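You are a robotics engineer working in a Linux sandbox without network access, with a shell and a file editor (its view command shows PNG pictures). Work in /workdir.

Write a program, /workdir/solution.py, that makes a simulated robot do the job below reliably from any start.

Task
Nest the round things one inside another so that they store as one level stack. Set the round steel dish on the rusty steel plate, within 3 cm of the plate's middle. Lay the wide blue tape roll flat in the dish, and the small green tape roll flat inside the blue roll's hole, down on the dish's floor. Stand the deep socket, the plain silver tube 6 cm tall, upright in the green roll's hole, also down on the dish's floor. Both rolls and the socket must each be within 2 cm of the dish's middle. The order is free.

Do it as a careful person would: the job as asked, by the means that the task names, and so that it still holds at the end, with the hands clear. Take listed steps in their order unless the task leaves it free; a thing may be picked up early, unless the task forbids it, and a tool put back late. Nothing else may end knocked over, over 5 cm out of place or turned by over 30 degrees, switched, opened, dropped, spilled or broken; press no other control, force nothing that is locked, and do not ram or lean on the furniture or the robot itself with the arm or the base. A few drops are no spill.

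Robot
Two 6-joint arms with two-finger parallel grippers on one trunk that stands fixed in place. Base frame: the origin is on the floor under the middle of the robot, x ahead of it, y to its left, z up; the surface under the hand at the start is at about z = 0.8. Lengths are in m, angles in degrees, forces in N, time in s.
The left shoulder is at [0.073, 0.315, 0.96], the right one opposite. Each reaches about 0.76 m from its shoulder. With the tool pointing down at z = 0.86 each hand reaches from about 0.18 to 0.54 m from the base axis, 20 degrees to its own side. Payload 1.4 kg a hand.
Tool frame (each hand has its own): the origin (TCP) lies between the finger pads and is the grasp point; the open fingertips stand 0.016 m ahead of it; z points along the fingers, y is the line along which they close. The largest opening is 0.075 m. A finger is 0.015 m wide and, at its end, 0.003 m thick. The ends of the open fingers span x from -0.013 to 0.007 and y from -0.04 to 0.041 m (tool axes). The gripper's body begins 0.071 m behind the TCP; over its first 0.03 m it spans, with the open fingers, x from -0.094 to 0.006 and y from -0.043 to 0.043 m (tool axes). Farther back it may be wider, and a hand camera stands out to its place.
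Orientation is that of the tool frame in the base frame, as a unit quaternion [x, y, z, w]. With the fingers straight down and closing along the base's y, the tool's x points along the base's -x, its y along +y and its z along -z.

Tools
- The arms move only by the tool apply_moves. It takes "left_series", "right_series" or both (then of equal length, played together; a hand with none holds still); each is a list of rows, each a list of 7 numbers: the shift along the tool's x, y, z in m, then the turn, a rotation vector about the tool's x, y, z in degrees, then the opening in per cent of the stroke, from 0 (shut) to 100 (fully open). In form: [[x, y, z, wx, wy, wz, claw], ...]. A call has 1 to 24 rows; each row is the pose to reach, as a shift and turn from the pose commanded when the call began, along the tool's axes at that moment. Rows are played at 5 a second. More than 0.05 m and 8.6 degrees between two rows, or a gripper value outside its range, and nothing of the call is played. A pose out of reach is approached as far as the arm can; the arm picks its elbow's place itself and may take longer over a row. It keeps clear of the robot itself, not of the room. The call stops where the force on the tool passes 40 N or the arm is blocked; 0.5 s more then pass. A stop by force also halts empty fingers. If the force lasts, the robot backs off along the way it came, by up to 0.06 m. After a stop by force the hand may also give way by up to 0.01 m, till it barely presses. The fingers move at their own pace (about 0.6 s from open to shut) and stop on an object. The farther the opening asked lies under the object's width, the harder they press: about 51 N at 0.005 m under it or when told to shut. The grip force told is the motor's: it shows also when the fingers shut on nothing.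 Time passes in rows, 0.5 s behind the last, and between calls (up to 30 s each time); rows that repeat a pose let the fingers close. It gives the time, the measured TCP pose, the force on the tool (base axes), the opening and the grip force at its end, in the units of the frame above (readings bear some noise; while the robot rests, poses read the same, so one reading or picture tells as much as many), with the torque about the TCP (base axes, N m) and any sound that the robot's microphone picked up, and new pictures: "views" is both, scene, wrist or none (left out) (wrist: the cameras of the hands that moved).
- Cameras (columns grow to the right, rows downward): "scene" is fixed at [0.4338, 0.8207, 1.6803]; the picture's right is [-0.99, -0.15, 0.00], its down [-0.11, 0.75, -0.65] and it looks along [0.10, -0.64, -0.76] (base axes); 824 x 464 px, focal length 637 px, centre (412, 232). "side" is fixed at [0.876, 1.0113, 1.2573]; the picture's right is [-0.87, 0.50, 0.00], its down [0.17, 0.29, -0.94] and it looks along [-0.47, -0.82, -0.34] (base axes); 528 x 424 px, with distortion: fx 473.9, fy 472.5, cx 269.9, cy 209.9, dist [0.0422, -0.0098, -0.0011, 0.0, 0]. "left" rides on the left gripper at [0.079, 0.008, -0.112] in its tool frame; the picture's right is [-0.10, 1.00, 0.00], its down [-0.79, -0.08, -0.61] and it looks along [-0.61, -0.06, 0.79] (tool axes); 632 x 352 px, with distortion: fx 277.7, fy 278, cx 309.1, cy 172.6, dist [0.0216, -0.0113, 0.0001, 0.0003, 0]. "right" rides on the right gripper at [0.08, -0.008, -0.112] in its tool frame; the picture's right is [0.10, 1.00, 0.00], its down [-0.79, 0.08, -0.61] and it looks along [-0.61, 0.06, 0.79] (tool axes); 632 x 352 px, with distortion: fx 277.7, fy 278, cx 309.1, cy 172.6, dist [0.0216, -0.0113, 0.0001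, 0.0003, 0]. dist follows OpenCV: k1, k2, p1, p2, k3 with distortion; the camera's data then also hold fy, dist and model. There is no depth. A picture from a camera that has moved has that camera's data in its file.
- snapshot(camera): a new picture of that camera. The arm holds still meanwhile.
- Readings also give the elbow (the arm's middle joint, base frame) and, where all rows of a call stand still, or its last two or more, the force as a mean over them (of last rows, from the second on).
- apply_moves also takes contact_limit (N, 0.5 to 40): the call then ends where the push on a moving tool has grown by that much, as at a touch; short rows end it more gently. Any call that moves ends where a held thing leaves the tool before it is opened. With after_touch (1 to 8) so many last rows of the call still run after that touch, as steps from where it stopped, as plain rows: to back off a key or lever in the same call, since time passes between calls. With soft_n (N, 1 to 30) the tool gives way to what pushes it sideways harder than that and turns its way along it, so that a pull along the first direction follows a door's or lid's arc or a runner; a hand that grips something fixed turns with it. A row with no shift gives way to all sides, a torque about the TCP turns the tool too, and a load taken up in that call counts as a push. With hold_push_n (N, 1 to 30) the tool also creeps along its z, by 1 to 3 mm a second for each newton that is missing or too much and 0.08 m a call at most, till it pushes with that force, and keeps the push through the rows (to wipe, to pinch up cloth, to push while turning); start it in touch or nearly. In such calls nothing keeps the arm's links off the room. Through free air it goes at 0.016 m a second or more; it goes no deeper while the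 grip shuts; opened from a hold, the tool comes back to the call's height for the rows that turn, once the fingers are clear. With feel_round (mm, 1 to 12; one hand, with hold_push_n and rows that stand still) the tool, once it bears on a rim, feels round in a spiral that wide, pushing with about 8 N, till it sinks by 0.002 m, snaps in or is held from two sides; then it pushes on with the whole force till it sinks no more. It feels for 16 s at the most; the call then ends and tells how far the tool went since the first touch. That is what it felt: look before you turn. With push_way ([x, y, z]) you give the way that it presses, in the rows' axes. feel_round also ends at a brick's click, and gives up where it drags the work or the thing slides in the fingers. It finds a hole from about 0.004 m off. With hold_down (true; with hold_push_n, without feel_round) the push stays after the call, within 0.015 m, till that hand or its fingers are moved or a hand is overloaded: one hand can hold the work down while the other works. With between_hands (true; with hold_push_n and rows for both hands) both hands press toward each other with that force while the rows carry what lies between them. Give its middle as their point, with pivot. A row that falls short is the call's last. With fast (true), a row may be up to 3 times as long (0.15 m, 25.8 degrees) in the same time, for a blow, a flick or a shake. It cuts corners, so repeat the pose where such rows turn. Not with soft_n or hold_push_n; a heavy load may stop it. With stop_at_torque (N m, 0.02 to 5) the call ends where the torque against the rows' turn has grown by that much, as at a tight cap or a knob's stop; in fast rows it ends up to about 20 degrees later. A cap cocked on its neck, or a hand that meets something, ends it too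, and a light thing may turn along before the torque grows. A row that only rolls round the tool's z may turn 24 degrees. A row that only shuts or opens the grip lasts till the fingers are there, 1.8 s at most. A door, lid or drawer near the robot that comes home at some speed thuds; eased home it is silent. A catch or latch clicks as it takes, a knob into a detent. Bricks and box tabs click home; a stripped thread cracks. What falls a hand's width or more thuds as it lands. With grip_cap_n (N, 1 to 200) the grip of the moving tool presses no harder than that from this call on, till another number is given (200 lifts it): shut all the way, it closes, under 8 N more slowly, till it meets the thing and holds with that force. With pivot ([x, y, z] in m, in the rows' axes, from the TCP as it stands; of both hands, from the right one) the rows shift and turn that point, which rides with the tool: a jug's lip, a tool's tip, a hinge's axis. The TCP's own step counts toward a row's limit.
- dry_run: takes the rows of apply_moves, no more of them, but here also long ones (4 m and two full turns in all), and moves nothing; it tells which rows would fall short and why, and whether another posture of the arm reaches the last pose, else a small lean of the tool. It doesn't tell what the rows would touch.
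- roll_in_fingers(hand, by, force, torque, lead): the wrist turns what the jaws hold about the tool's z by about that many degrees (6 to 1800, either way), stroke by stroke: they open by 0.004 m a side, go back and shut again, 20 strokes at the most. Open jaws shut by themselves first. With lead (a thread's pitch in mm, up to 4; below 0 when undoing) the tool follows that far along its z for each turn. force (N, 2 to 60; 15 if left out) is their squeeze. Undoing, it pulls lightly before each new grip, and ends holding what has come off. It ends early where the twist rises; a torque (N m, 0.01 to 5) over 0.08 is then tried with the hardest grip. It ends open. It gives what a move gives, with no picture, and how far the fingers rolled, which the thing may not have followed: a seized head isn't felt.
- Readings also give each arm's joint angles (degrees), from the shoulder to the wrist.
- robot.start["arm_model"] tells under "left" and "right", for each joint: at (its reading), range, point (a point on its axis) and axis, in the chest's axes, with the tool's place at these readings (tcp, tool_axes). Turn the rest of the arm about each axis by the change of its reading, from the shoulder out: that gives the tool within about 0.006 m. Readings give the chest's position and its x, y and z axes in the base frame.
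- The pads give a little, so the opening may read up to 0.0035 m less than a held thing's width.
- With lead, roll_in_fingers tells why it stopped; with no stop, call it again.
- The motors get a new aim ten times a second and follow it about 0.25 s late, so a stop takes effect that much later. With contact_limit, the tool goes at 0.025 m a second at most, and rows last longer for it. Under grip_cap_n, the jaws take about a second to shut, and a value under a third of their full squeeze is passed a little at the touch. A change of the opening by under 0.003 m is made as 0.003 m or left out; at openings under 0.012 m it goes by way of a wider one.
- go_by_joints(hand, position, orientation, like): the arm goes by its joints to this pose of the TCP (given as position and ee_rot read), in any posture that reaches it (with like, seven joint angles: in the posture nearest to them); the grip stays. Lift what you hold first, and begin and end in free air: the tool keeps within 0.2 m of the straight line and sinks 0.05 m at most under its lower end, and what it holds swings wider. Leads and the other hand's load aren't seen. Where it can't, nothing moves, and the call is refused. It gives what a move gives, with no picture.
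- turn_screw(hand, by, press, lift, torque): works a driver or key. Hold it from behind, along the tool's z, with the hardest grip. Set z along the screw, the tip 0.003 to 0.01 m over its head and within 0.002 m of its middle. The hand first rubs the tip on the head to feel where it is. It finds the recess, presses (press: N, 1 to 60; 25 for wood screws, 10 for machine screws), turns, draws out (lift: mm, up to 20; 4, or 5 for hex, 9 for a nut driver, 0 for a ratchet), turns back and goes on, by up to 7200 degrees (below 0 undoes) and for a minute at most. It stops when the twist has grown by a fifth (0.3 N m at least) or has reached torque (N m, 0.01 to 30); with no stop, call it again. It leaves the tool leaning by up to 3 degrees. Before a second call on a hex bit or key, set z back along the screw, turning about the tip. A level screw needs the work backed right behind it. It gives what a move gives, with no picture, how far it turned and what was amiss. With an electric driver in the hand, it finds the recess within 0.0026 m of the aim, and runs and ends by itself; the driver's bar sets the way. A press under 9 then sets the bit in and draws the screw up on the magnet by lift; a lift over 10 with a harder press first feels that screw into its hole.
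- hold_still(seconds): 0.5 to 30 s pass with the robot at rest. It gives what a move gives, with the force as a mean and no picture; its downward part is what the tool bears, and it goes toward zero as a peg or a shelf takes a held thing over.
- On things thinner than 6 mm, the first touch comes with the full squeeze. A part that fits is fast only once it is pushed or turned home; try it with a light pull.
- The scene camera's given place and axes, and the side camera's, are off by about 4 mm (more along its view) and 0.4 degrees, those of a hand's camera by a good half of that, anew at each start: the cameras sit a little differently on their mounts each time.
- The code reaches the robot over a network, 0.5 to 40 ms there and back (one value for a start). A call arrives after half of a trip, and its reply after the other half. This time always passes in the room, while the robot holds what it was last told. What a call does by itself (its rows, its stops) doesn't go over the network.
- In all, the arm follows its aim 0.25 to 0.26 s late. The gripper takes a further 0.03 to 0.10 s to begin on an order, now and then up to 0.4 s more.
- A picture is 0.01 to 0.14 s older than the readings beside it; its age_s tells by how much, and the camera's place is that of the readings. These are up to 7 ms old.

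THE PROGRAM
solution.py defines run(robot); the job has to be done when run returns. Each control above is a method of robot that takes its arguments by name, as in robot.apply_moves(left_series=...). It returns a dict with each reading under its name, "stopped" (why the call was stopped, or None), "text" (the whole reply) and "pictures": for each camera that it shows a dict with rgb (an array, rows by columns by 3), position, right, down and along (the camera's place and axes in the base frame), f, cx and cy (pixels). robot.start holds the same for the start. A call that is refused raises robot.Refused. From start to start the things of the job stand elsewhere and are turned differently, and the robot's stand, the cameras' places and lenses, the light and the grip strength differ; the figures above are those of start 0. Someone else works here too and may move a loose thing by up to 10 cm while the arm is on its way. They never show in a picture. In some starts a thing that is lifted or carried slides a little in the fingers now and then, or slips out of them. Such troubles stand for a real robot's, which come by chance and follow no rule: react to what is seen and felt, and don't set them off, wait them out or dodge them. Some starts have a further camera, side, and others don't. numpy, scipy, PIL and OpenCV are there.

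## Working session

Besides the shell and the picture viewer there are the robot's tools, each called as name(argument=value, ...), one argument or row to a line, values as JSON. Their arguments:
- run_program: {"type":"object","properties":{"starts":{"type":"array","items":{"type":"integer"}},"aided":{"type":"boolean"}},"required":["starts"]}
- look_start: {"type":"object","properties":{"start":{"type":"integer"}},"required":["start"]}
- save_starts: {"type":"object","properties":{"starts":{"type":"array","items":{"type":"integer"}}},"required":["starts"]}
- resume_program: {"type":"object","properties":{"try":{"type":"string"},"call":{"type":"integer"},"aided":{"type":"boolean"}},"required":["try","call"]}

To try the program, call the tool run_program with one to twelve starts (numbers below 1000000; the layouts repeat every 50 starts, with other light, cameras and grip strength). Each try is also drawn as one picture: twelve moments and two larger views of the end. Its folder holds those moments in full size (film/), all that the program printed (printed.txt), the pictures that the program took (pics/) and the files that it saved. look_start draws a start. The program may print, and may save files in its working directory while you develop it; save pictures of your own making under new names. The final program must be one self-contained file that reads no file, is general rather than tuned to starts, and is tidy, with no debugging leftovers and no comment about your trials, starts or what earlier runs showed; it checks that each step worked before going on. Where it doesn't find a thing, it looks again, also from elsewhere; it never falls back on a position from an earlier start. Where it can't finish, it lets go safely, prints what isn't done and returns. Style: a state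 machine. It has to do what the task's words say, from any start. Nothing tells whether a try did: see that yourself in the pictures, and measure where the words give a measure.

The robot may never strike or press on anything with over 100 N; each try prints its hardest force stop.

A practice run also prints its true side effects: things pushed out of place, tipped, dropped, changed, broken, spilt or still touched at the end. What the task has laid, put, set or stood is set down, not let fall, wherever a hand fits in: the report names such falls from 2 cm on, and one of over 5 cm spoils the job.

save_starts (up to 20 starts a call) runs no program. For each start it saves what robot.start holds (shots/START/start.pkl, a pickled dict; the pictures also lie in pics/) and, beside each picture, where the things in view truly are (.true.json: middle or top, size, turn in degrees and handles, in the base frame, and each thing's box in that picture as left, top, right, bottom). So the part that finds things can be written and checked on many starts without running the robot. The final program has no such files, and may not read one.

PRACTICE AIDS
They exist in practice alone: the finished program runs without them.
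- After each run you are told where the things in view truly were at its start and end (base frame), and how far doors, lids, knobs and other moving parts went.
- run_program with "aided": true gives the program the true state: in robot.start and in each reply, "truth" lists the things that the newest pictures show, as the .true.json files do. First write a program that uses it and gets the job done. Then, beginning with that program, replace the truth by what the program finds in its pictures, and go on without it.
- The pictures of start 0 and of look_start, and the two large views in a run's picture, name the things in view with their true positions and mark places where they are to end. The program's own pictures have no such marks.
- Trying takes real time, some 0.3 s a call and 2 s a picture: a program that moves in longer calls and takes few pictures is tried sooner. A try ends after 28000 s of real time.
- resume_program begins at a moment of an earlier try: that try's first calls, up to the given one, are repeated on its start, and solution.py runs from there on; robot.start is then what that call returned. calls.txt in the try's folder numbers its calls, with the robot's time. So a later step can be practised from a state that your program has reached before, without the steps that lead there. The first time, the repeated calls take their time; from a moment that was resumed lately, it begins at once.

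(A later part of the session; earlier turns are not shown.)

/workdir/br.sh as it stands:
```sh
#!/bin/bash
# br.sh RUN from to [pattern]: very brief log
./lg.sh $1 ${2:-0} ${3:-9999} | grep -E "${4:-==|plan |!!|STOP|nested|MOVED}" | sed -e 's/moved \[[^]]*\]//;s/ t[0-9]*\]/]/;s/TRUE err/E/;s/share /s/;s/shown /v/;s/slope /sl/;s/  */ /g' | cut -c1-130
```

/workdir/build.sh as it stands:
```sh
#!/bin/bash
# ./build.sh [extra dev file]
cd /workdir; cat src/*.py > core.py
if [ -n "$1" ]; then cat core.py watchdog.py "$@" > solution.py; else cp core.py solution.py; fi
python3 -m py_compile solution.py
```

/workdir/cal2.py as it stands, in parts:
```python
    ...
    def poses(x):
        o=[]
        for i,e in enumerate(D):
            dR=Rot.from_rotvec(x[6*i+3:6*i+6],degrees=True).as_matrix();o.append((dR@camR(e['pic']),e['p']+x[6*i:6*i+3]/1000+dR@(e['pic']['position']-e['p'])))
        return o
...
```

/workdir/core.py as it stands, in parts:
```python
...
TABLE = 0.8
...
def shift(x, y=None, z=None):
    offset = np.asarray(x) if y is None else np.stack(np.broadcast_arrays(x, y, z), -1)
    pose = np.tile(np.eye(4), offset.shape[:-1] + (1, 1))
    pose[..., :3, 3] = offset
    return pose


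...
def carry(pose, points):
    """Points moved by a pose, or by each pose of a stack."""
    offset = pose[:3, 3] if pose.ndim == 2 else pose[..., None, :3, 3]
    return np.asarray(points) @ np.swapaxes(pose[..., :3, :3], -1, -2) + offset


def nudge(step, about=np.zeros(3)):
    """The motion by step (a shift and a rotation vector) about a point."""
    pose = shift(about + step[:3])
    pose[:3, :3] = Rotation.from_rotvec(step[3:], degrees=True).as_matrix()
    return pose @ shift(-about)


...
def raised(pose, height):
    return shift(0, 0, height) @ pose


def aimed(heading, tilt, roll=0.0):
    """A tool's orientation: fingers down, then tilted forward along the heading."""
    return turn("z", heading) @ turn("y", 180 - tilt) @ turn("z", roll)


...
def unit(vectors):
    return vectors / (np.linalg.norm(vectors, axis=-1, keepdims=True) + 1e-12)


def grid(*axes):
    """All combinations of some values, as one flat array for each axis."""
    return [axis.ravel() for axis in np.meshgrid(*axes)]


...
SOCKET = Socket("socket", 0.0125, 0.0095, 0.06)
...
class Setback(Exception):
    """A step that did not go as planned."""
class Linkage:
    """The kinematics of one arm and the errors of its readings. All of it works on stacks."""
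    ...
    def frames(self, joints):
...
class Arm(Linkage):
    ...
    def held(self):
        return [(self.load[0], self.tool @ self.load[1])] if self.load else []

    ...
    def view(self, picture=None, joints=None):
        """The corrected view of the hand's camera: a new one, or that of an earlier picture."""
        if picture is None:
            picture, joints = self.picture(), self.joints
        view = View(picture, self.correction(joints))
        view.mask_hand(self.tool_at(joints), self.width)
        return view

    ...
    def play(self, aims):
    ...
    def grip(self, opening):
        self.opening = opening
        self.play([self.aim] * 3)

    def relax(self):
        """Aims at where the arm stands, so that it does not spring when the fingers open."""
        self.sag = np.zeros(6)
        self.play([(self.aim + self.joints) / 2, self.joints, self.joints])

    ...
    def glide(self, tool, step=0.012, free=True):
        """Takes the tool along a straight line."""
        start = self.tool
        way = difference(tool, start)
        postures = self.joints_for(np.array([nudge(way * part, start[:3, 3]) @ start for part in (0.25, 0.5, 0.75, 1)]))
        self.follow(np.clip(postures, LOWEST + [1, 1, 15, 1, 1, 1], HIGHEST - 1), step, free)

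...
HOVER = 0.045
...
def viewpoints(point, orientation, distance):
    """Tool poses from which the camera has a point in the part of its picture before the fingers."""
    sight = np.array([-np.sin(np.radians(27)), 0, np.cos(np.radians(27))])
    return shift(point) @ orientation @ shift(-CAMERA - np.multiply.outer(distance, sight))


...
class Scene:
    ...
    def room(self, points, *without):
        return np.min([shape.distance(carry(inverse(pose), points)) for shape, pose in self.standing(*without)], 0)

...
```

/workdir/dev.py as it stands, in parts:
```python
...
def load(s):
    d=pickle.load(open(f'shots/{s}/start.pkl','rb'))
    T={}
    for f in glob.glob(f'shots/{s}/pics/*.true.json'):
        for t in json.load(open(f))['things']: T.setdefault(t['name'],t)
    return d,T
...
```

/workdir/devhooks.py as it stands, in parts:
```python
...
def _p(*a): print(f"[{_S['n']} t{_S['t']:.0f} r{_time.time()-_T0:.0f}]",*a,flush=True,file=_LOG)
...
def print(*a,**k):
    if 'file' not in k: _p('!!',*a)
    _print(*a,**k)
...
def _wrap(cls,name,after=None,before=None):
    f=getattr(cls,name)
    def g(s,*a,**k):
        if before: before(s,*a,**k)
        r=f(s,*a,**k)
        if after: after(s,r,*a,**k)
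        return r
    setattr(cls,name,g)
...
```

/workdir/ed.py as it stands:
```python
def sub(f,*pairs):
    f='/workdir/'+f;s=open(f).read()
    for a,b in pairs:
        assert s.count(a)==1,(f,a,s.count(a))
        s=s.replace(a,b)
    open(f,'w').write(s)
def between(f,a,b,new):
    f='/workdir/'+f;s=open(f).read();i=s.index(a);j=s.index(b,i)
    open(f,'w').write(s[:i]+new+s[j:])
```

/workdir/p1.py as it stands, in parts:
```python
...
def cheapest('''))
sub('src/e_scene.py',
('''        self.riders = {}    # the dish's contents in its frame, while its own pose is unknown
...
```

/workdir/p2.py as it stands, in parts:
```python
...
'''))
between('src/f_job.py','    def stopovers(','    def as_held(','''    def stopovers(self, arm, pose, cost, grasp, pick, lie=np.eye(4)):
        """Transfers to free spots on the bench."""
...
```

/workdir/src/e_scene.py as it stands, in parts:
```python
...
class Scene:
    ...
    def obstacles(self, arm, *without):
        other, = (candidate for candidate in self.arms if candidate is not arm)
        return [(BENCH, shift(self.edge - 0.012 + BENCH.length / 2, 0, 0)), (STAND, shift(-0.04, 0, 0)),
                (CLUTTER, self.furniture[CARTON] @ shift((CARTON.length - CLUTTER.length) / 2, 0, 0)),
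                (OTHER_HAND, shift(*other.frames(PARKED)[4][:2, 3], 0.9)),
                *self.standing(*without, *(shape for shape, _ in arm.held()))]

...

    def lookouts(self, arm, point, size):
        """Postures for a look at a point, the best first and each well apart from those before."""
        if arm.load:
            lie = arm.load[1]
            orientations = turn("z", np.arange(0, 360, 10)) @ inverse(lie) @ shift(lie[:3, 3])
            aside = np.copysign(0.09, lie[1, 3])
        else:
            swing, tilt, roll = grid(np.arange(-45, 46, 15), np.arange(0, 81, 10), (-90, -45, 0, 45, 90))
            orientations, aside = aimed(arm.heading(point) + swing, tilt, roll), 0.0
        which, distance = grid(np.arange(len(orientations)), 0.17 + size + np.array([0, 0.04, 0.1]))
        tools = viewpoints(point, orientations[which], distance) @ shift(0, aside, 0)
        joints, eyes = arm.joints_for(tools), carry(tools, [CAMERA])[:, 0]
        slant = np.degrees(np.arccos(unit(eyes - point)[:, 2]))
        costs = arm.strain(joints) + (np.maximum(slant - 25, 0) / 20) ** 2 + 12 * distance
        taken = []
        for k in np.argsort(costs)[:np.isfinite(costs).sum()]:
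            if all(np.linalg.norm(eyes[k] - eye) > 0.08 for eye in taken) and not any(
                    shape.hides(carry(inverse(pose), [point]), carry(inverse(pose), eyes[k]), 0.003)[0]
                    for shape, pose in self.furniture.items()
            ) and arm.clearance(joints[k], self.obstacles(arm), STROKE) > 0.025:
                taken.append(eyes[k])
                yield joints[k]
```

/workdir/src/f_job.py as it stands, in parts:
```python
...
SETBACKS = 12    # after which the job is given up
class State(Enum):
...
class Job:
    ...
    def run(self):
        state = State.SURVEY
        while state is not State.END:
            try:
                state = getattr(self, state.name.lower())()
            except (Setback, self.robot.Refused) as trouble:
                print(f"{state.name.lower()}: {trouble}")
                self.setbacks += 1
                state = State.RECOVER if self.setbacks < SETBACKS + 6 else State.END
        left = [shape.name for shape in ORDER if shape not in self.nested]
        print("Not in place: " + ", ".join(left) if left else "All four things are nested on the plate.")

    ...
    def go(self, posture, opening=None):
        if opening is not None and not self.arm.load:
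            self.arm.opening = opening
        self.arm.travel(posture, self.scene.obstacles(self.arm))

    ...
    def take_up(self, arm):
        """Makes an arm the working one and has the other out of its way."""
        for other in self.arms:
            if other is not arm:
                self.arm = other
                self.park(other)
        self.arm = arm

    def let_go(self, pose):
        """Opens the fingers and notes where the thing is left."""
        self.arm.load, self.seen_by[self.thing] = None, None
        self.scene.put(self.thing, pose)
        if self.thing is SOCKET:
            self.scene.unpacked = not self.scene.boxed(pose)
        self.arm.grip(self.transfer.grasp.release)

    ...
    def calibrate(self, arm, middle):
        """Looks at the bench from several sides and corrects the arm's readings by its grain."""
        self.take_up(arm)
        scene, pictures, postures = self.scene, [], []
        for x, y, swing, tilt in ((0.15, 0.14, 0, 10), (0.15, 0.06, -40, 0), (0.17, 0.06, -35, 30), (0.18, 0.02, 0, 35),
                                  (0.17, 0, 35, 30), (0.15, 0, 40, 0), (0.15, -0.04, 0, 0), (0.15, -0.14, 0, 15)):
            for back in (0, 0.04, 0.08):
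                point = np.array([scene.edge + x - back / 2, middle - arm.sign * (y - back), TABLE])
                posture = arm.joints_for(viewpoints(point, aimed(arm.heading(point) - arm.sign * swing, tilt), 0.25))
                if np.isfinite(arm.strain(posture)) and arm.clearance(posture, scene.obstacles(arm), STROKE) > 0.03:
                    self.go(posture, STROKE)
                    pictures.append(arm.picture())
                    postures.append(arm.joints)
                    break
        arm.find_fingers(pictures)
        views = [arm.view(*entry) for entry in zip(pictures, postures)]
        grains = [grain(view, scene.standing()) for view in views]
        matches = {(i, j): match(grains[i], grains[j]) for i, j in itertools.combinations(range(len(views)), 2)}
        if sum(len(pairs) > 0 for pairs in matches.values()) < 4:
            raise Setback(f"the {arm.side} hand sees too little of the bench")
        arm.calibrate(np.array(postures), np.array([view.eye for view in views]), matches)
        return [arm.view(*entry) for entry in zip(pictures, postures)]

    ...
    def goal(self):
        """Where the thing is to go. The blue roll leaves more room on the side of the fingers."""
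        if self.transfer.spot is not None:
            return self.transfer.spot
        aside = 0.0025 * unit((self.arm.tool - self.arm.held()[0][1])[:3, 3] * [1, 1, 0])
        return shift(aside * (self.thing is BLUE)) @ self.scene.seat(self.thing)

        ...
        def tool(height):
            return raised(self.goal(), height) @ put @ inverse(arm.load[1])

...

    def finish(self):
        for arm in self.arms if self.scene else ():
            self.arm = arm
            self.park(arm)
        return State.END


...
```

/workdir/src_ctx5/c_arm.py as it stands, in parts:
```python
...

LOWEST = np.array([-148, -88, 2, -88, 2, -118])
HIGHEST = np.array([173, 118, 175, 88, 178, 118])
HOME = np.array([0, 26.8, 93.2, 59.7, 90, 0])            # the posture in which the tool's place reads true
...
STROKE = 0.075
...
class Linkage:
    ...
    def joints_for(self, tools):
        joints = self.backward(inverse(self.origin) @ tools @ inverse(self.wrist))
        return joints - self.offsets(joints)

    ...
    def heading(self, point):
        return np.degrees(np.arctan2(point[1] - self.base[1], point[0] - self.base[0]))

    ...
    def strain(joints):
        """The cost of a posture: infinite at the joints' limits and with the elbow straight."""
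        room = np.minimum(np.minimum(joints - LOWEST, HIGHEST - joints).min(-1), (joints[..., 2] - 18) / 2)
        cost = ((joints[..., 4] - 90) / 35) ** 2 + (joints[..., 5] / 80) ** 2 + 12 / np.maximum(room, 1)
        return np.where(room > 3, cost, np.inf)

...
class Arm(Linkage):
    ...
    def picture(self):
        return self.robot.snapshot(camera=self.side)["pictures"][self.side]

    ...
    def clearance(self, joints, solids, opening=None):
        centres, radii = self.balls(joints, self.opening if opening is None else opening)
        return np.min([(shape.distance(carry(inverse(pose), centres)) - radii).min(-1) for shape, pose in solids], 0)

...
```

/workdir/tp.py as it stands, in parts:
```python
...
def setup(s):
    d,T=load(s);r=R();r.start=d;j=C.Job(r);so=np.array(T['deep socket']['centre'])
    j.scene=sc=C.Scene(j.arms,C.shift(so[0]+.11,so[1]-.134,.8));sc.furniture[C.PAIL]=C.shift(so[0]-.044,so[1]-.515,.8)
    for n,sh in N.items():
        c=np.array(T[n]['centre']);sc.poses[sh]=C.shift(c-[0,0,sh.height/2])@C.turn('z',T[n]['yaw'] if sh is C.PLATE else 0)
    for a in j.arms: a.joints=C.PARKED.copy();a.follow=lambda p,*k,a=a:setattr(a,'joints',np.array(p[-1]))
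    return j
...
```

```bash
cd /workdir && cat > p3.py <<'EOF'
from ed import *
sub('src/c_arm.py',
('''LOWEST = np.array([-148, -88, 2, -88, 2, -118])
''','''LOWEST = np.array([-148, -45, 2, -88, 2, -118])          # the shoulder's limit keeps the hand off the trunk
'''))
sub('src/e_scene.py',
('''    def lookouts(self, arm, point, size):''','''    def outlooks(self, arm, middle):
        """Postures from which to see one stretch of the bench from many sides, each moved as little as will free it."""
        changes = np.array(grid((-1, 0, 1), (-2, -1, 0, 1, 2), (-1, 0, 1), (-1, 0, 1), (0, 1)))
        for wanted in ((0.15, 0.14, 0, 10), (0.15, 0.06, -40, 0), (0.17, 0.06, -35, 30), (0.18, 0.02, 0, 35),
                       (0.17, 0, 35, 30), (0.15, 0, 40, 0), (0.15, -0.04, 0, 0), (0.15, -0.14, 0, 15)):
            x, y, swing, tilt, distance = (changes.T * [0.03, 0.05, 18, 12, 0.04] + [*wanted, 0.25]).T
            points = np.stack(np.broadcast_arrays(self.edge + x, middle - arm.sign * y, TABLE))
            joints = arm.joints_for(viewpoints(points.T, aimed(arm.heading(points) - arm.sign * swing, tilt), distance))
            clear = np.isfinite(arm.strain(joints)) & (arm.clearance(joints, self.obstacles(arm), STROKE) > 0.03)
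            if clear.any():
                yield joints[clear][([1, 0.8, 2, 1.5, 1.2] @ changes ** 2)[clear].argmin()]

    def lookouts(self, arm, point, size):'''))
between('src/f_job.py','        for x, y, swing, tilt in (','        arm.find_fingers','''        for posture in scene.outlooks(arm, middle):
            self.go(posture, STROKE)
            pictures.append(arm.picture())
            postures.append(arm.joints)
''')
EOF
python3 p3.py && ./build.sh devhooks.py && cat > t3.py <<'EOF'
from tp import *
seen=set()
for s in range(40):
    j=setup(s);sc=j.scene;key=tuple(np.round(sc.poses[C.SOCKET][:2,3],2))
    if key in seen: continue
    seen.add(key);pail=sc.furniture[C.PAIL];o=[]
    for arm,middle in ((j.arms[1],-.12),(j.arms[0],.2)):
        sc.furniture[C.PAIL]=C.shift(0.09*C.unit((arm.base-pail[:3,3])*[1,1,0]))@pail if arm.sign>0 else pail
        j.take_up(arm);Q=list(sc.outlooks(arm,middle));n=0
        for q in Q:
            try: j.go(q,.075);n+=1
            except C.Setback: pass
        Q=np.array(Q);o+=[len(Q),n,'sd',Q.std(0),'|']
    print(s,np.array(key)*100,*o)
EOF
python3 t3.py
```

```text
0 [77.  6.] 8 8 sd [ 8. 12. 24. 21. 11. 29.] | 8 8 sd [11. 12. 24. 24. 11. 29.] |
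1 [72.  6.] 8 8 sd [ 8. 15. 27. 25. 11. 29.] | 8 8 sd [14. 16. 25. 21. 11. 31.] |
2 [67.  6.] 8 8 sd [ 8. 13. 22. 21.  9. 29.] | 8 8 sd [14. 12. 20. 20. 11. 30.] |
3 [72. 12.] 8 8 sd [ 6. 16. 29. 25. 11. 29.] | 8 8 sd [13. 13. 23. 22. 11. 30.] |
5 [72.  2.] 8 8 sd [ 9. 13. 26. 24. 11. 29.] | 8 8 sd [14. 15. 25. 21. 11. 30.] |
6 [67. 16.] 7 7 sd [ 4. 19. 30. 25.  8. 25.] | 8 8 sd [13. 12. 20. 20. 11. 30.] |
10 [62. 12.] 8 8 sd [ 6. 17. 23. 21.  9. 27.] | 8 8 sd [17. 11. 16. 17. 12. 32.] |
22 [62.  6.] 8 8 sd [ 8. 11. 18. 19.  9. 29.] | 8 8 sd [15. 10. 16. 18. 11. 30.] |
39 [67. 12.] 8 8 sd [ 7. 18. 26. 21.  9. 30.] | 8 8 sd [15. 12. 20. 20. 12. 31.] |
```

```bash
cd /workdir && cat > p4.py <<'EOF'
from ed import *
sub('src/f_job.py',
('''                state = State.RECOVER if self.setbacks < SETBACKS + 6 else State.END
''','''                overdue = self.setbacks - SETBACKS
                state = State.RECOVER if overdue < 4 else State.FINISH if overdue < 7 else State.END
'''),
('''    def finish(self):
        for arm in self.arms if self.scene else ():
''','''    def unload(self):
        """Lowers the load onto whatever is under it and lets go."""
        arm = self.arm
        for _ in range(6):
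            skin = carry(arm.held()[0][1], self.thing.skin())
            gap = min(skin[:, 2].min() - TABLE, self.scene.room(skin, self.thing).min())
            arm.glide(raised(arm.tool, -max(gap, 0)), free=False)
        arm.relax()
        self.let_go(arm.held()[0][1])
        arm.glide(raised(arm.tool, HOVER))

    def finish(self):
        if self.arm.load:
            self.unload()
        for arm in self.arms if self.scene else ():
'''))
EOF
python3 p4.py; cat > inj_fall.py <<'EOF'

_place=Job.place
def _falling(s):
    if s.thing is SOCKET and s.transfer.spot is None and not _S.get('fell'):
        _S['fell']=1;arm=s.arm;rng=np.random.default_rng(int(s.scene.edge*1e6));tool=arm.tool
        way=(s.goal()[:3,3]-tool[:3,3])*[1,1,0];way*=rng.uniform(.1,.5)*max(0,1-.12/np.linalg.norm(way))
        for _ in range(50):
            a=rng.uniform(0,6.28);t=nudge(np.r_[way-[0,0,.02],28*np.cos(a),28*np.sin(a),0],tool[:3,3])@tool;q=arm.joints_for(t)
            if np.isfinite(arm.strain(q)) and arm.clearance(q,s.scene.obstacles(arm))>.01: break
        s.go(q);arm.grip(.045);s.robot.hold_still(seconds=1);arm.grip(0.)
        raise Setback('INJECTED drop')
    return _place(s)
Job.place=_falling
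_wrap(Scene,'spot_fallen',lambda s,r,view,near=None:_p('    fallen',view.picture.get('id'),r,*((carry(s.poses[SOCKET],[0,0,.03])*1000,'h %.0f'%np.degrees(np.arctan2(*s.poses[SOCKET][1::-1,2])),'TRUE',np.array(_S['truth'][SOCKET]['centre'])*1000,_S['truth'][SOCKET]['yaw'],_S['truth'][SOCKET]['tilt']) if r else ())) if s.unpacked else None)
_wrap(Job,'find_bore',lambda s,r:_p('bore toward %.0f'%np.degrees(np.arctan2(*r[1::-1,2]))))
EOF
./build.sh devhooks.py inj_fall.py; cat lg.sh
```

```text
#!/bin/bash
# lg.sh RUN_startS [from] [to]: brief log (no search fits with poor share)
f=/workdir/runs/$1/log.txt
awk -v a=${2:-0} -v b=${3:-99999} '{n=substr($1,2)+0; if(n>=a&&n<=b)print}' $f | sed -e 's/ r[0-9]*\]/]/' -e 's/  */ /g' -e 's/\[ /[/g' -e 's/steel //;s/rusty //;s/ roll//' | cut -c1-190
```

run_program(
  starts=[69,60,72,53,81,67],
  aided=true,
)

```text
start 69: the program ran to its end; ended at 388 s after 214 calls; force stops 0; side effects: none; picture: runs/017_start69/film.png
truly, at the start (base frame, m): steel parts dish middle [0.493, 0.265, 0.821], turned 1.0 degrees; steel plate middle [0.299, 0.034, 0.806], turned 65.0 degrees; masking tape middle [0.284, -0.211, 0.812], turned 177.0 degrees; insulating tape middle [0.65, 0.19, 0.809], turned -172.0 degrees; deep socket middle [0.618, 0.115, 0.994], turned -90.0 degrees; drift punch middle [0.575, -0.128, 0.976], turned -70.0 degrees; ball bearing race middle [0.56, -0.068, 0.97], turned -90.0 degrees; rusty 11 mm combination wrench middle [0.618, -0.145, 0.968], turned -2.0 degrees; 9 mm combination wrench middle [0.613, -0.115, 0.968], turned -10.0 degrees; red pail middle [0.574, -0.4, 0.98], turned -90.0 degrees; rusty 11 mm combination wrench middle [0.553, 0.052, 0.968], turned -88.0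 degrees; spark plug box middle [0.657, -0.129, 0.986], turned -60.0 degrees; steel tool case middle [0.617, -0.018, 0.881], turned -90.0 degrees; 10 mm combination wrench middle [0.585, 0.061, 0.968], turned -94.0 degrees; 3/8 in combination wrench middle [0.57, 0.051, 0.975], turned -76.0 degrees; steel case lid middle [0.617, -0.018, 0.961], turned to -0.0 degrees (shut 0.0, open 100.0)
truly, at the end (base frame, m): steel parts dish middle [0.299, 0.033, 0.833], turned -32.0 degrees; steel plate middle [0.299, 0.034, 0.806], turned 65.0 degrees; masking tape middle [0.3, 0.033, 0.838], turned -158.0 degrees; insulating tape middle [0.298, 0.033, 0.835], turned 146.0 degrees; deep socket middle [0.299, 0.032, 0.856], turned -110.0 degrees; pail handle middle [0.528, -0.531, 1.023], turned to -0.0 degrees (shut 0.0, open 237.0); red pail middle [0.574, -0.4, 0.98], turned -90.0 degrees; perforated steel strip middle [0.652, -0.441, 1.027], turned -92.0 degrees; drift punch middle [0.575, -0.128, 0.976], turned -70.0 degrees; flat file middle [0.684, -0.366, 0.998], turned -92.0 degrees
truly, parts that move: steel case lid turns from 0 (shut) to 100 (open) degrees: -0 at the start, -0 to -0 on the way, -0 at the end; pail handle turns from 0 (shut) to 237 (open) degrees: -0 at the start, -0 to -0 on the way, -0 at the end
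place: INJECTED drop
All four things are nested on the plate.

start 60: the program ran to its end; ended at 53 s after 38 calls; force stops 0; side effects: none; picture: runs/017_start60/film.png
truly, at the start (base frame, m): steel parts dish middle [0.399, 0.377, 0.821], turned -23.0 degrees; steel plate middle [0.314, 0.025, 0.806], turned -173.0 degrees; masking tape middle [0.285, -0.183, 0.812], turned 102.0 degrees; insulating tape middle [0.699, 0.309, 0.809], turned -104.0 degrees; deep socket middle [0.618, 0.115, 0.994], turned -90.0 degrees; drift punch middle [0.575, -0.128, 0.976], turned -70.0 degrees; ball bearing race middle [0.56, -0.068, 0.97], turned -90.0 degrees; rusty 11 mm combination wrench middle [0.618, -0.145, 0.968], turned -2.0 degrees; red pail middle [0.574, -0.4, 0.98], turned -90.0 degrees; 9 mm combination wrench middle [0.613, -0.115, 0.968], turned -10.0 degrees; spark plug box middle [0.657, -0.129, 0.986], turned -60.0 degrees; rusty 11 mm combination wrench middle [0.553, 0.052, 0.968], turned -88.0 degrees; 10 mm combination wrench middle [0.585, 0.061, 0.968], turned -94.0 degrees; 3/8 in combination wrench middle [0.57, 0.051, 0.975], turned -76.0 degrees; steel case lid middle [0.617, -0.018, 0.961], turned to -0.0 degrees (shut 0.0, open 100.0); rivet tin middle [0.62, 0.05, 0.982], turned -82.0 degrees
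truly, at the end (base frame, m): steel parts dish middle [0.399, 0.377, 0.821], turned -23.0 degrees; steel plate middle [0.314, 0.025, 0.806], turned -173.0 degrees; masking tape middle [0.285, -0.183, 0.812], turned 102.0 degrees; insulating tape middle [0.699, 0.309, 0.809], turned -104.0 degrees; deep socket middle [0.618, 0.115, 0.994], turned -90.0 degrees; red pail middle [0.574, -0.4, 0.98], turned -90.0 degrees; drift punch middle [0.575, -0.128, 0.976], turned -70.0 degrees; ball bearing race middle [0.56, -0.068, 0.97], turned -90.0 degrees; pail handle middle [0.528, -0.531, 1.023], turned to -0.0 degrees (shut 0.0, open 237.0); rusty 11 mm combination wrench middle [0.618, -0.145, 0.968], turned -2.0 degrees; 9 mm combination wrench middle [0.613, -0.115, 0.968], turned -10.0 degrees
truly, parts that move: steel case lid turns from 0 (shut) to 100 (open) degrees: -0 at the start, -0 to -0 on the way, -0 at the end; pail handle turns from 0 (shut) to 237 (open) degrees: -0 at the start, -0 to -0 on the way, -0 at the end
survey: the right arm is held back
survey: the right arm is held back
survey: the right arm is held back
finish: the right arm is held back
finish: row 1 steps farther than a row can; nothing moved
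finish: row 1 steps farther than a row can; nothing moved
finish: row 1 steps farther than a row can; nothing moved
finish: row 1 steps farther than a row can; nothing moved
finish: row 1 steps farther than a row can; nothing moved
finish: row 1 steps farther than a row can; nothing moved
finish: row 1 steps farther than a row can; nothing moved
finish: row 1 steps farther than a row can; nothing moved
finish: row 1 steps farther than a row can; nothing moved
finish: row 1 steps farther than a row can; nothing moved
finish: row 1 steps farther than a row can; nothing moved
finish: row 1 steps farther than a row can; nothing moved
finish: row 1 steps farther than a row can; nothing moved
finish: row 1 steps farther than a row can; nothing moved
finish: row 1 steps farther than a row can; nothing moved
Not in place: steel dish, green roll, blue roll, socket

start 72: the program did not end by itself; ended at 1719 s after 670 calls; force stops 0; side effects: spark socket tipped; picture: runs/017_start72/film.png
truly, at the start (base frame, m): steel parts dish middle [0.476, 0.327, 0.821], turned 171.0 degrees; steel plate middle [0.317, 0.083, 0.806], turned -128.0 degrees; masking tape middle [0.418, -0.224, 0.812], turned -89.0 degrees; insulating tape middle [0.699, 0.182, 0.809], turned 108.0 degrees; deep socket middle [0.618, 0.065, 0.994], turned -90.0 degrees; drift punch middle [0.575, -0.178, 0.976], turned -70.0 degrees; red pail middle [0.574, -0.45, 0.98], turned -90.0 degrees; ball bearing race middle [0.56, -0.118, 0.97], turned -90.0 degrees; rusty 11 mm combination wrench middle [0.618, -0.195, 0.968], turned -2.0 degrees; 9 mm combination wrench middle [0.613, -0.165, 0.968], turned -10.0 degrees; spark plug box middle [0.657, -0.179, 0.986],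 turned -60.0 degrees; steel case lid middle [0.617, -0.068, 0.961], turned to -0.0 degrees (shut 0.0, open 100.0); rusty 11 mm combination wrench middle [0.553, 0.002, 0.968], turned -88.0 degrees; 3/8 in combination wrench middle [0.57, 0.001, 0.975], turned -76.0 degrees; perforated steel strip middle [0.652, -0.491, 1.027], turned -92.0 degrees; 10 mm combination wrench middle [0.585, 0.011, 0.968], turned -94.0 degrees
truly, at the end (base frame, m): steel parts dish middle [0.363, 0.024, 0.833], turned 128.0 degrees; steel plate middle [0.359, 0.027, 0.806], turned -123.0 degrees; masking tape middle [0.36, 0.025, 0.838], turned -49.0 degrees; insulating tape middle [0.361, 0.023, 0.835], turned 69.0 degrees; deep socket middle [0.631, 0.061, 0.992], turned -100.0 degrees; rusty 11 mm combination wrench middle [0.553, 0.002, 0.968], turned -88.0 degrees; 3/8 in combination wrench middle [0.57, 0.001, 0.975], turned -76.0 degrees; 10 mm combination wrench middle [0.584, 0.012, 0.968], turned -93.0 degrees; rivet tin middle [0.62, 0.0, 0.982], turned -82.0 degrees; ball bearing race middle [0.56, -0.118, 0.97], turned -90.0 degrees; steel case lid middle [0.617, -0.068, 0.961], turned to -0.0 degrees (shut 0.0, open 100.0); orange lot tag middle [0.663, -0.071, 1.015], its own corners [[0.672, -0.033, 1.067], [0.625, -0.089, 0.966], [0.654, -0.11, 0.964], [0.703, -0.051, 1.063]], 72% lying open; tied cable coil middle [0.7, -0.015, 1.048], turned -81.0 degrees; drift punch middle [0.575, -0.178, 0.976], turned -70.0 degrees; 9 mm combination wrench middle [0.613, -0.165, 0.968], turned -10.0 degrees; rusty 11 mm combination wrench middle [0.618, -0.195, 0.968], turned -2.0 degrees
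truly, parts that move: steel case lid turns from 0 (shut) to 100 (open) degrees: -0 at the start, -0 to -0 on the way, -0 at the end; pail handle turns from 0 (shut) to 237 (open) degrees: -0 at the start, -0 to -0 on the way, -0 at the end
grasp: the right arm stopped: stopped in row 6 (right hand): the held thing left the tool; the commanded pose is now the measured one
grasp: the left arm stopped: stopped in row 7 (left hand): the held thing left the tool; the commanded pose is now the measured one
plan: the socket is not to be found
plan: the socket is not to be found
plan: the socket is not to be found
plan: the socket is not to be found
plan: the socket is not to be found
plan: the socket is not to be found
plan: the socket is not to be found
WATCHDOG

start 53: the program ran to its end; ended at 389 s after 226 calls; force stops 0; side effects: none; picture: runs/017_start53/film.png
truly, at the start (base frame, m): steel parts dish middle [0.425, 0.348, 0.821], turned -172.0 degrees; steel plate middle [0.449, 0.07, 0.806], turned -164.0 degrees; masking tape middle [0.423, -0.152, 0.812], turned 152.0 degrees; insulating tape middle [0.669, 0.226, 0.809], turned -59.0 degrees; deep socket middle [0.718, 0.115, 0.994], turned -90.0 degrees; red pail middle [0.674, -0.4, 0.98], turned -90.0 degrees; drift punch middle [0.675, -0.128, 0.976], turned -70.0 degrees; ball bearing race middle [0.66, -0.068, 0.97], turned -90.0 degrees; rusty 11 mm combination wrench middle [0.718, -0.145, 0.968], turned -2.0 degrees; rusty 11 mm combination wrench middle [0.653, 0.052, 0.968], turned -88.0 degrees; 9 mm combination wrench middle [0.713, -0.115, 0.968], turned -10.0 degrees; 3/8 in combination wrench middle [0.67, 0.051, 0.975], turned -76.0 degrees; 10 mm combination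 wrench middle [0.685, 0.061, 0.968], turned -94.0 degrees; spark plug box middle [0.757, -0.129, 0.986], turned -60.0 degrees; rivet tin middle [0.72, 0.05, 0.982], turned -82.0 degrees; steel tool case middle [0.717, -0.018, 0.881], turned -90.0 degrees
truly, at the end (base frame, m): steel parts dish middle [0.452, 0.067, 0.833], turned 160.0 degrees; steel plate middle [0.449, 0.07, 0.806], turned -164.0 degrees; masking tape middle [0.45, 0.069, 0.838], turned -179.0 degrees; insulating tape middle [0.454, 0.067, 0.835], turned -85.0 degrees; deep socket middle [0.455, 0.067, 0.856], turned -74.0 degrees; red pail middle [0.674, -0.4, 0.98], turned -90.0 degrees
truly, parts that move: steel case lid turns from 0 (shut) to 100 (open) degrees: -0 at the start, -0 to -0 on the way, -0 at the end; pail handle turns from 0 (shut) to 237 (open) degrees: -0 at the start, -0 to -0 on the way, -0 at the end
grasp: the right arm stopped: stopped in row 6 (right hand): the held thing left the tool; the commanded pose is now the measured one
place: INJECTED drop
All four things are nested on the plate.

start 81: the program ran to its end; ended at 463 s after 259 calls; force stops 0; side effects: none; picture: runs/017_start81/film.png
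truly, at the start (base frame, m): steel parts dish middle [0.447, 0.164, 0.821], turned -177.0 degrees; steel plate middle [0.4, -0.012, 0.806], turned 177.0 degrees; masking tape middle [0.411, -0.166, 0.812], turned 117.0 degrees; insulating tape middle [0.768, 0.29, 0.809], turned 79.0 degrees; deep socket middle [0.718, 0.115, 0.994], turned -90.0 degrees; red pail middle [0.674, -0.4, 0.98], turned -90.0 degrees; drift punch middle [0.675, -0.128, 0.976], turned -70.0 degrees; pail handle middle [0.628, -0.531, 1.023], turned to -0.0 degrees (shut 0.0, open 237.0); ball bearing race middle [0.66, -0.068, 0.97], turned -90.0 degrees; screw jack middle [0.715, -0.478, 0.921], turned -90.0 degrees; rusty 11 mm combination wrench middle [0.718, -0.145, 0.968], turned -2.0 degrees; rusty 11 mm combination wrench middle [0.653, 0.052, 0.968], turned -88.0 degrees; 9 mm combination wrench middle [0.713, -0.115, 0.968], turned -10.0 degrees; 3/8 in combination wrench middle [0.67, 0.051, 0.975], turned -76.0 degrees; 10 mm combination wrench middle [0.685, 0.061, 0.968], turned -94.0 degrees; perforated steel strip middle [0.752, -0.441, 1.027], turned -92.0 degrees
truly, at the end (base frame, m): steel parts dish middle [0.402, -0.016, 0.833], turned 148.0 degrees; steel plate middle [0.4, -0.012, 0.806], turned 177.0 degrees; masking tape middle [0.403, -0.019, 0.838], turned 132.0 degrees; insulating tape middle [0.403, -0.013, 0.835], turned 33.0 degrees; deep socket middle [0.406, -0.016, 0.856], turned -62.0 degrees; pail handle middle [0.628, -0.531, 1.023], turned to -0.0 degrees (shut 0.0, open 237.0); red pail middle [0.674, -0.4, 0.98], turned -90.0 degrees
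truly, parts that move: pail handle turns from 0 (shut) to 237 (open) degrees: -0 at the start, -0 to -0 on the way, -0 at the end; steel case lid turns from 0 (shut) to 100 (open) degrees: -0 at the start, -0 to -0 on the way, -0 at the end
grasp: the left arm stopped: stopped in row 8 (left hand): the held thing left the tool; the commanded pose is now the measured one
place: INJECTED drop
All four things are nested on the plate.

start 67: the program ran to its end; ended at 510 s after 264 calls; force stops 0; side effects: none; picture: runs/017_start67/film.png
truly, at the start (base frame, m): steel parts dish middle [0.48, 0.269, 0.821], turned -28.0 degrees; steel plate middle [0.566, -0.082, 0.806], turned 171.0 degrees; masking tape middle [0.482, -0.282, 0.812], turned -77.0 degrees; insulating tape middle [0.687, 0.325, 0.809], turned 156.0 degrees; deep socket middle [0.768, 0.065, 0.994], turned -90.0 degrees; drift punch middle [0.725, -0.178, 0.976], turned -70.0 degrees; bit brace middle [0.758, -0.415, 0.963], turned 32.0 degrees; red pail middle [0.724, -0.45, 0.98], turned -90.0 degrees; ball bearing race middle [0.71, -0.118, 0.97], turned -90.0 degrees; rusty 11 mm combination wrench middle [0.768, -0.195, 0.968], turned -2.0 degrees; 9 mm combination wrench middle [0.763, -0.165, 0.968], turned -10.0 degrees; pail handle middle [0.678, -0.581, 1.023], turned to -0.0 degrees (shut 0.0, open 237.0); rusty 11 mm combination wrench middle [0.703, 0.002, 0.968], turned -88.0 degrees; spark plug box middle [0.807, -0.179, 0.986], turned -60.0 degrees; steel case lid middle [0.767, -0.068, 0.961], turned to -0.0 degrees (shut 0.0, open 100.0); 3/8 in combination wrench middle [0.72, 0.001, 0.975], turned -76.0 degrees
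truly, at the end (base frame, m): steel parts dish middle [0.566, -0.085, 0.833], turned -39.0 degrees; steel plate middle [0.566, -0.082, 0.806], turned 171.0 degrees; masking tape middle [0.566, -0.083, 0.838], turned -47.0 degrees; insulating tape middle [0.568, -0.088, 0.835], turned 116.0 degrees; deep socket middle [0.568, -0.087, 0.856], turned -61.0 degrees
truly, parts that move: pail handle turns from 0 (shut) to 237 (open) degrees: -0 at the start, -0 to -0 on the way, -0 at the end; steel case lid turns from 0 (shut) to 100 (open) degrees: -0 at the start, -0 to -0 on the way, -0 at the end
place: INJECTED drop
All four things are nested on the plate.
```

```bash
cd /workdir && for s in 69 53 81 67; do echo "--- $s"; ./br.sh 017_start$s 0 9999 'STOP|!!|fallen.*True|bore|plan [lr]|cal ' | cut -c1-120; done; echo; ./br.sh 017_start60 0 16 '.'; cat > hb.py <<'EOF'
import pickle,numpy as np,core as C,sys
np.set_printoptions(precision=0,suppress=True,linewidth=200)
P,_=pickle.load(open('runs/%s/play.pkl'%sys.argv[1],'rb'))
for p in P:
    if int(sys.argv[2])<=p['n']<=int(sys.argv[3]):
        L=C.Linkage(p['side']);print(p['n'],p['q0'],p.get('q1'))
        for a in p['aims'][::2]:
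            f=L.frames(a);w=f[4][:3,3]-L.base
            print('    ',a,'wrist',w*100,'tcp',f[5][:3,3]*100,'elbow',f[2][:3,3]*100)
EOF
python3 hb.py 017_start60 7 9
```

```text
--- 69
[20] cal right views 6 bias [-0. -0. 0.1 -3.7 0.5 0.6] mount [5.2 2. -3.3] edge 227
[38] cal left views 8 bias [0. -0.2 0.2 -1. 1.6 -0.9] mount [3. -1.4 -0.3] edge 227
[42] plan left cost 2.5 tilt 19 spot None q [-11.9 29.5 101.5 34.6 76.6 21.8]
[78] plan left cost 4.4 tilt 20 spot None q [6.6 53.4 62.9 44.7 89.2 2.6]
[110] plan right cost 2.6 tilt 10 spot None q [10.5 7.8 133.4 32.7 87.9 -9.8]
[112] plan right cost 2.7 tilt 10 spot None q [11.9 20.7 116.5 36.4 89.8 1.2]
[138] plan left cost 5.4 tilt 62 spot [529.5 250. ] q [18.5 27.6 78.8 12.5 91.6 2.5]
[164] plan left cost 1.8 tilt 15 spot None q [5.5 45.9 69.6 50.5 89.8 6.2]
[178] !! place: INJECTED drop
[186] plan left cost 2.4 tilt 25 spot None q [22.7 26.7 103.1 26.8 93.7 12.5]
[214] !! All four things are nested on the plate.
--- 53
[23] cal right views 8 bias [0. -0.1 0.2 1.4 -0.5 -3.1] mount [0. -0.9 0.1] edge 332
[41] cal left views 8 bias [-0. -0.2 0. -0.7 1. 2.8] mount [-1.6 0.3 0.4] edge 332
[45] plan left cost 2.5 tilt 19 spot None q [-26.4 16.2 121.1 28.2 77.3 18.5]
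[77] plan left cost 6.3 tilt 35 spot None q [6.8 64.5 46.2 34.9 90.1 -1.4]
[105] plan right cost 3.3 tilt 20 spot None q [29.4 22.4 114. 21.7 88.8 -2. ]
[116] STOP stopped in row 6 (right hand): the held thing left the tool; the commanded pose is now the measured one
[116] !! grasp: the right arm stopped: stopped in row 6 (right hand): the held thing left the tool; the commanded pose i
[123] plan right cost 3.3 tilt 20 spot None q [29.2 21.4 115.5 21.3 88.7 -2.2]
[152] plan left cost 7.4 tilt 70 spot [434.5 400. ] q [15.8 48.2 51.9 10.3 89.7 -2.6]
[182] plan left cost 1.7 tilt 15 spot None q [-14.7 27.1 100.7 38. 90.5 2.4]
[193] !! place: INJECTED drop
[200] plan left cost 1.8 tilt 15 spot None q [-3.8 27.9 99.5 38.2 89.3 -1.7]
[226] !! All four things are nested on the plate.
--- 81
[24] cal right views 8 bias [0. -0.1 0.2 0. 1. 3.3] mount [-1.1 2.1 3.7] edge 332
[42] cal left views 8 bias [-0. -0.1 0.2 -0.5 1.1 -2.8] mount [0.9 1.1 -3.5] edge 332
[46] plan left cost 2.4 tilt 19 spot None q [34.5 23.9 110.1 31.1 99.8 -20.5]
[84] plan left cost 6.3 tilt 35 spot None q [0.3 64.8 45.7 34.3 88.9 3.1]
[112] plan right cost 2.7 tilt 10 spot None q [13.6 27.9 105.2 37. 90.2 5.2]
[141] plan left cost 7.3 tilt 70 spot [434.5 300. ] q [15.4 48. 52.7 9. 89.2 3. ]
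[167] plan left cost 1.7 tilt 15 spot None q [-1.3 23. 106.9 35.2 88.9 2. ]
[178] STOP stopped in row 8 (left hand): the held thing left the tool; the commanded pose is now the measured one
[178] !! grasp: the left arm stopped: stopped in row 8 (left hand): the held thing left the tool; the commanded pose is 
[185] fallen 185 True [463.1 323.2 812.5] h 55 TRUE [465. 321. 812.] -35.0 90
[187] fallen 187 True [461.9 323.3 812.5] h 55 TRUE [465. 321. 812.] -35.0 90
[189] fallen 189 True [465.4 320.8 812.5] h 55 TRUE [465. 321. 812.] -35.0 90
[189] bore toward 55
[189] plan left cost 8.3 tilt 74 spot [434.5 450. ] q [-14.2 54. 66.1 69.3 74.7 41.8]
[191] fallen 191 True [463.6 321.7 812.5] h 55 TRUE [465. 321. 812.] -35.0 90
[215] plan left cost 1.8 tilt 15 spot None q [-22.8 29.7 96.8 38.6 88.5 -0. ]
[226] !! place: INJECTED drop
[234] plan left cost 1.7 tilt 15 spot None q [-2.7 17.5 114.8 32.9 88.4 0.2]
[259] !! All four things are nested on the plate.
--- 67
[24] cal right views 8 bias [-0. -0.1 -0. -1.5 -1.7 -0.5] mount [3.2 0.6 -1.9] edge 377
[42] cal left views 8 bias [0. -0.1 0.1 0.3 0.7 -0.7] mount [-1.7 0.9 -0.1] edge 377
[52] plan left cost 3.6 tilt 25 spot None q [-10.5 18.9 119.1 16.5 81.7 24.4]
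[109] plan left cost 8.0 tilt 40 spot None q [-2.4 62. 53.5 23.9 90.9 2.7]
[144] plan right cost 3.8 tilt 25 spot None q [9. 27.3 108.4 20.9 89.3 -4.9]
[176] plan left cost 11.8 tilt 82 spot [429.5 -250. ] q [17.9 64.1 33.9 -0.9 87.2 0.4]
[213] plan right cost 3.0 tilt 30 spot None q [7.6 13.6 123.7 13.9 90.5 -1.6]
[228] !! place: INJECTED drop
[236] plan right cost 2.9 tilt 30 spot None q [8.7 17. 119.2 15. 91. -0.5]
[264] !! All four things are nested on the plate.

[0] == SURVEY 
[7] fit blue [5] at [277.4 -184.7 800.5] sl0.5 s1.00 v1.00 E [-7.6 -1.6 1. ] 0
[7] fit green [5] at [697.5 313.6 800.3] sl0.1 s0.94 v1.00 E [-1.5 4.6 0.8] 0
[7] fit dish [5] at [394.8 383.1 801.3] sl0.8 s1.00 v0.96 E [-3.9 6.3 1.3] 0
[7] fit dish [5] at [426.2 389.5 800. ] sl0.3 s0.50 v0.96 E [27.3 12.5 -0. ] 0
[7] fit plate [5] at [302.7 25.3 799.4] sl1.4 s1.00 v1.00 E [-11.4 0.3 -0.6] 0
[7] fit plate [5] at [356.3 32.7 800. ] sl0.4 s0.69 v0.85 E [42.3 7.7 0. ] 0
[8] !! survey: the right arm is held back
[8] == RECOVER 
[8] == SURVEY 
[11] travel right [260.2 -415.5 977.3] tilt 19 dq [-0.1 0.7 -0.2 0.2 -0.2 -0.2]
[14] fit blue [12] at [277.4 -184.7 800.5] sl0.5 s1.00 v1.00 E [-7.6 -1.6 1. ] 0
[14] fit green [12] at [697.5 313.7 800.3] sl0.1 s0.94 v1.00 E [-1.5 4.7 0.8] 0
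[14] fit dish [12] at [394.8 383.1 801.3] sl0.8 s0.99 v0.96 E [-4. 6.3 1.3] 0
[14] fit dish [12] at [427. 390. 800.2] sl0.4 s0.55 v0.96 E [28.1 13. 0.2] 0
[14] fit plate [12] at [302.8 25.3 799.4] sl1.4 s1.00 v1.00 E [-11.4 0.3 -0.6] 0
[14] fit plate [12] at [356.1 32.7 800. ] sl0.4 s0.72 v0.85 E [42.1 7.8 0. ] 0
[15] !! survey: the right arm is held back
[15] == RECOVER 
[15] == SURVEY 
7 [-30. -18. 120.  57.  90.  -0.] [ 14. -37. 142.  55.  99.  25.]
     [-30. -19. 121.  58.  90.   0.] wrist [ 19. -11.  19.] tcp [ 26. -41.  98.] elbow [  0. -27. 121.]
     [-27. -20. 122.  58.  91.   2.] wrist [18. -9. 19.] tcp [ 26. -40.  97.] elbow [ -0. -27. 121.]
     [-22. -22. 124.  57.  92.   5.] wrist [18. -7. 18.] tcp [ 26. -38.  97.] elbow [ -1. -27. 120.]
     [-16. -25. 127.  57.  93.   8.] wrist [18. -5. 17.] tcp [ 26. -36.  96.] elbow [ -3. -28. 120.]
     [ -8. -28. 131.  57.  95.  13.] wrist [17. -3. 17.] tcp [ 25. -33.  96.] elbow [ -4. -29. 119.]
     [ -0. -31. 135.  56.  97.  17.] wrist [16. -0. 16.] tcp [ 24. -31.  95.] elbow [ -6. -30. 119.]
     [  7. -34. 138.  56.  98.  22.] wrist [15.  2. 15.] tcp [ 23. -29.  94.] elbow [ -7. -32. 118.]
     [ 15. -37. 142.  56. 100.  26.] wrist [13.  4. 14.] tcp [ 21. -27.  92.] elbow [ -7. -34. 117.]
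     [ 21. -39. 145.  55. 101.  30.] wrist [12.  5. 13.] tcp [ 20. -26.  92.] elbow [ -8. -35. 116.]
     [ 21. -30. 141.  51. 101.  29.] wrist [15.  6. 13.] tcp [ 23. -25.  92.] elbow [ -5. -34. 119.]
     [ 20. -25. 138.  48. 100.  29.] wrist [17.  6. 13.] tcp [ 25. -24.  92.] elbow [ -3. -33. 120.]
     [ 20. -25. 138.  47. 100.  29.] wrist [17.  6. 13.] tcp [ 25. -24.  92.] elbow [ -2. -33. 120.]
```

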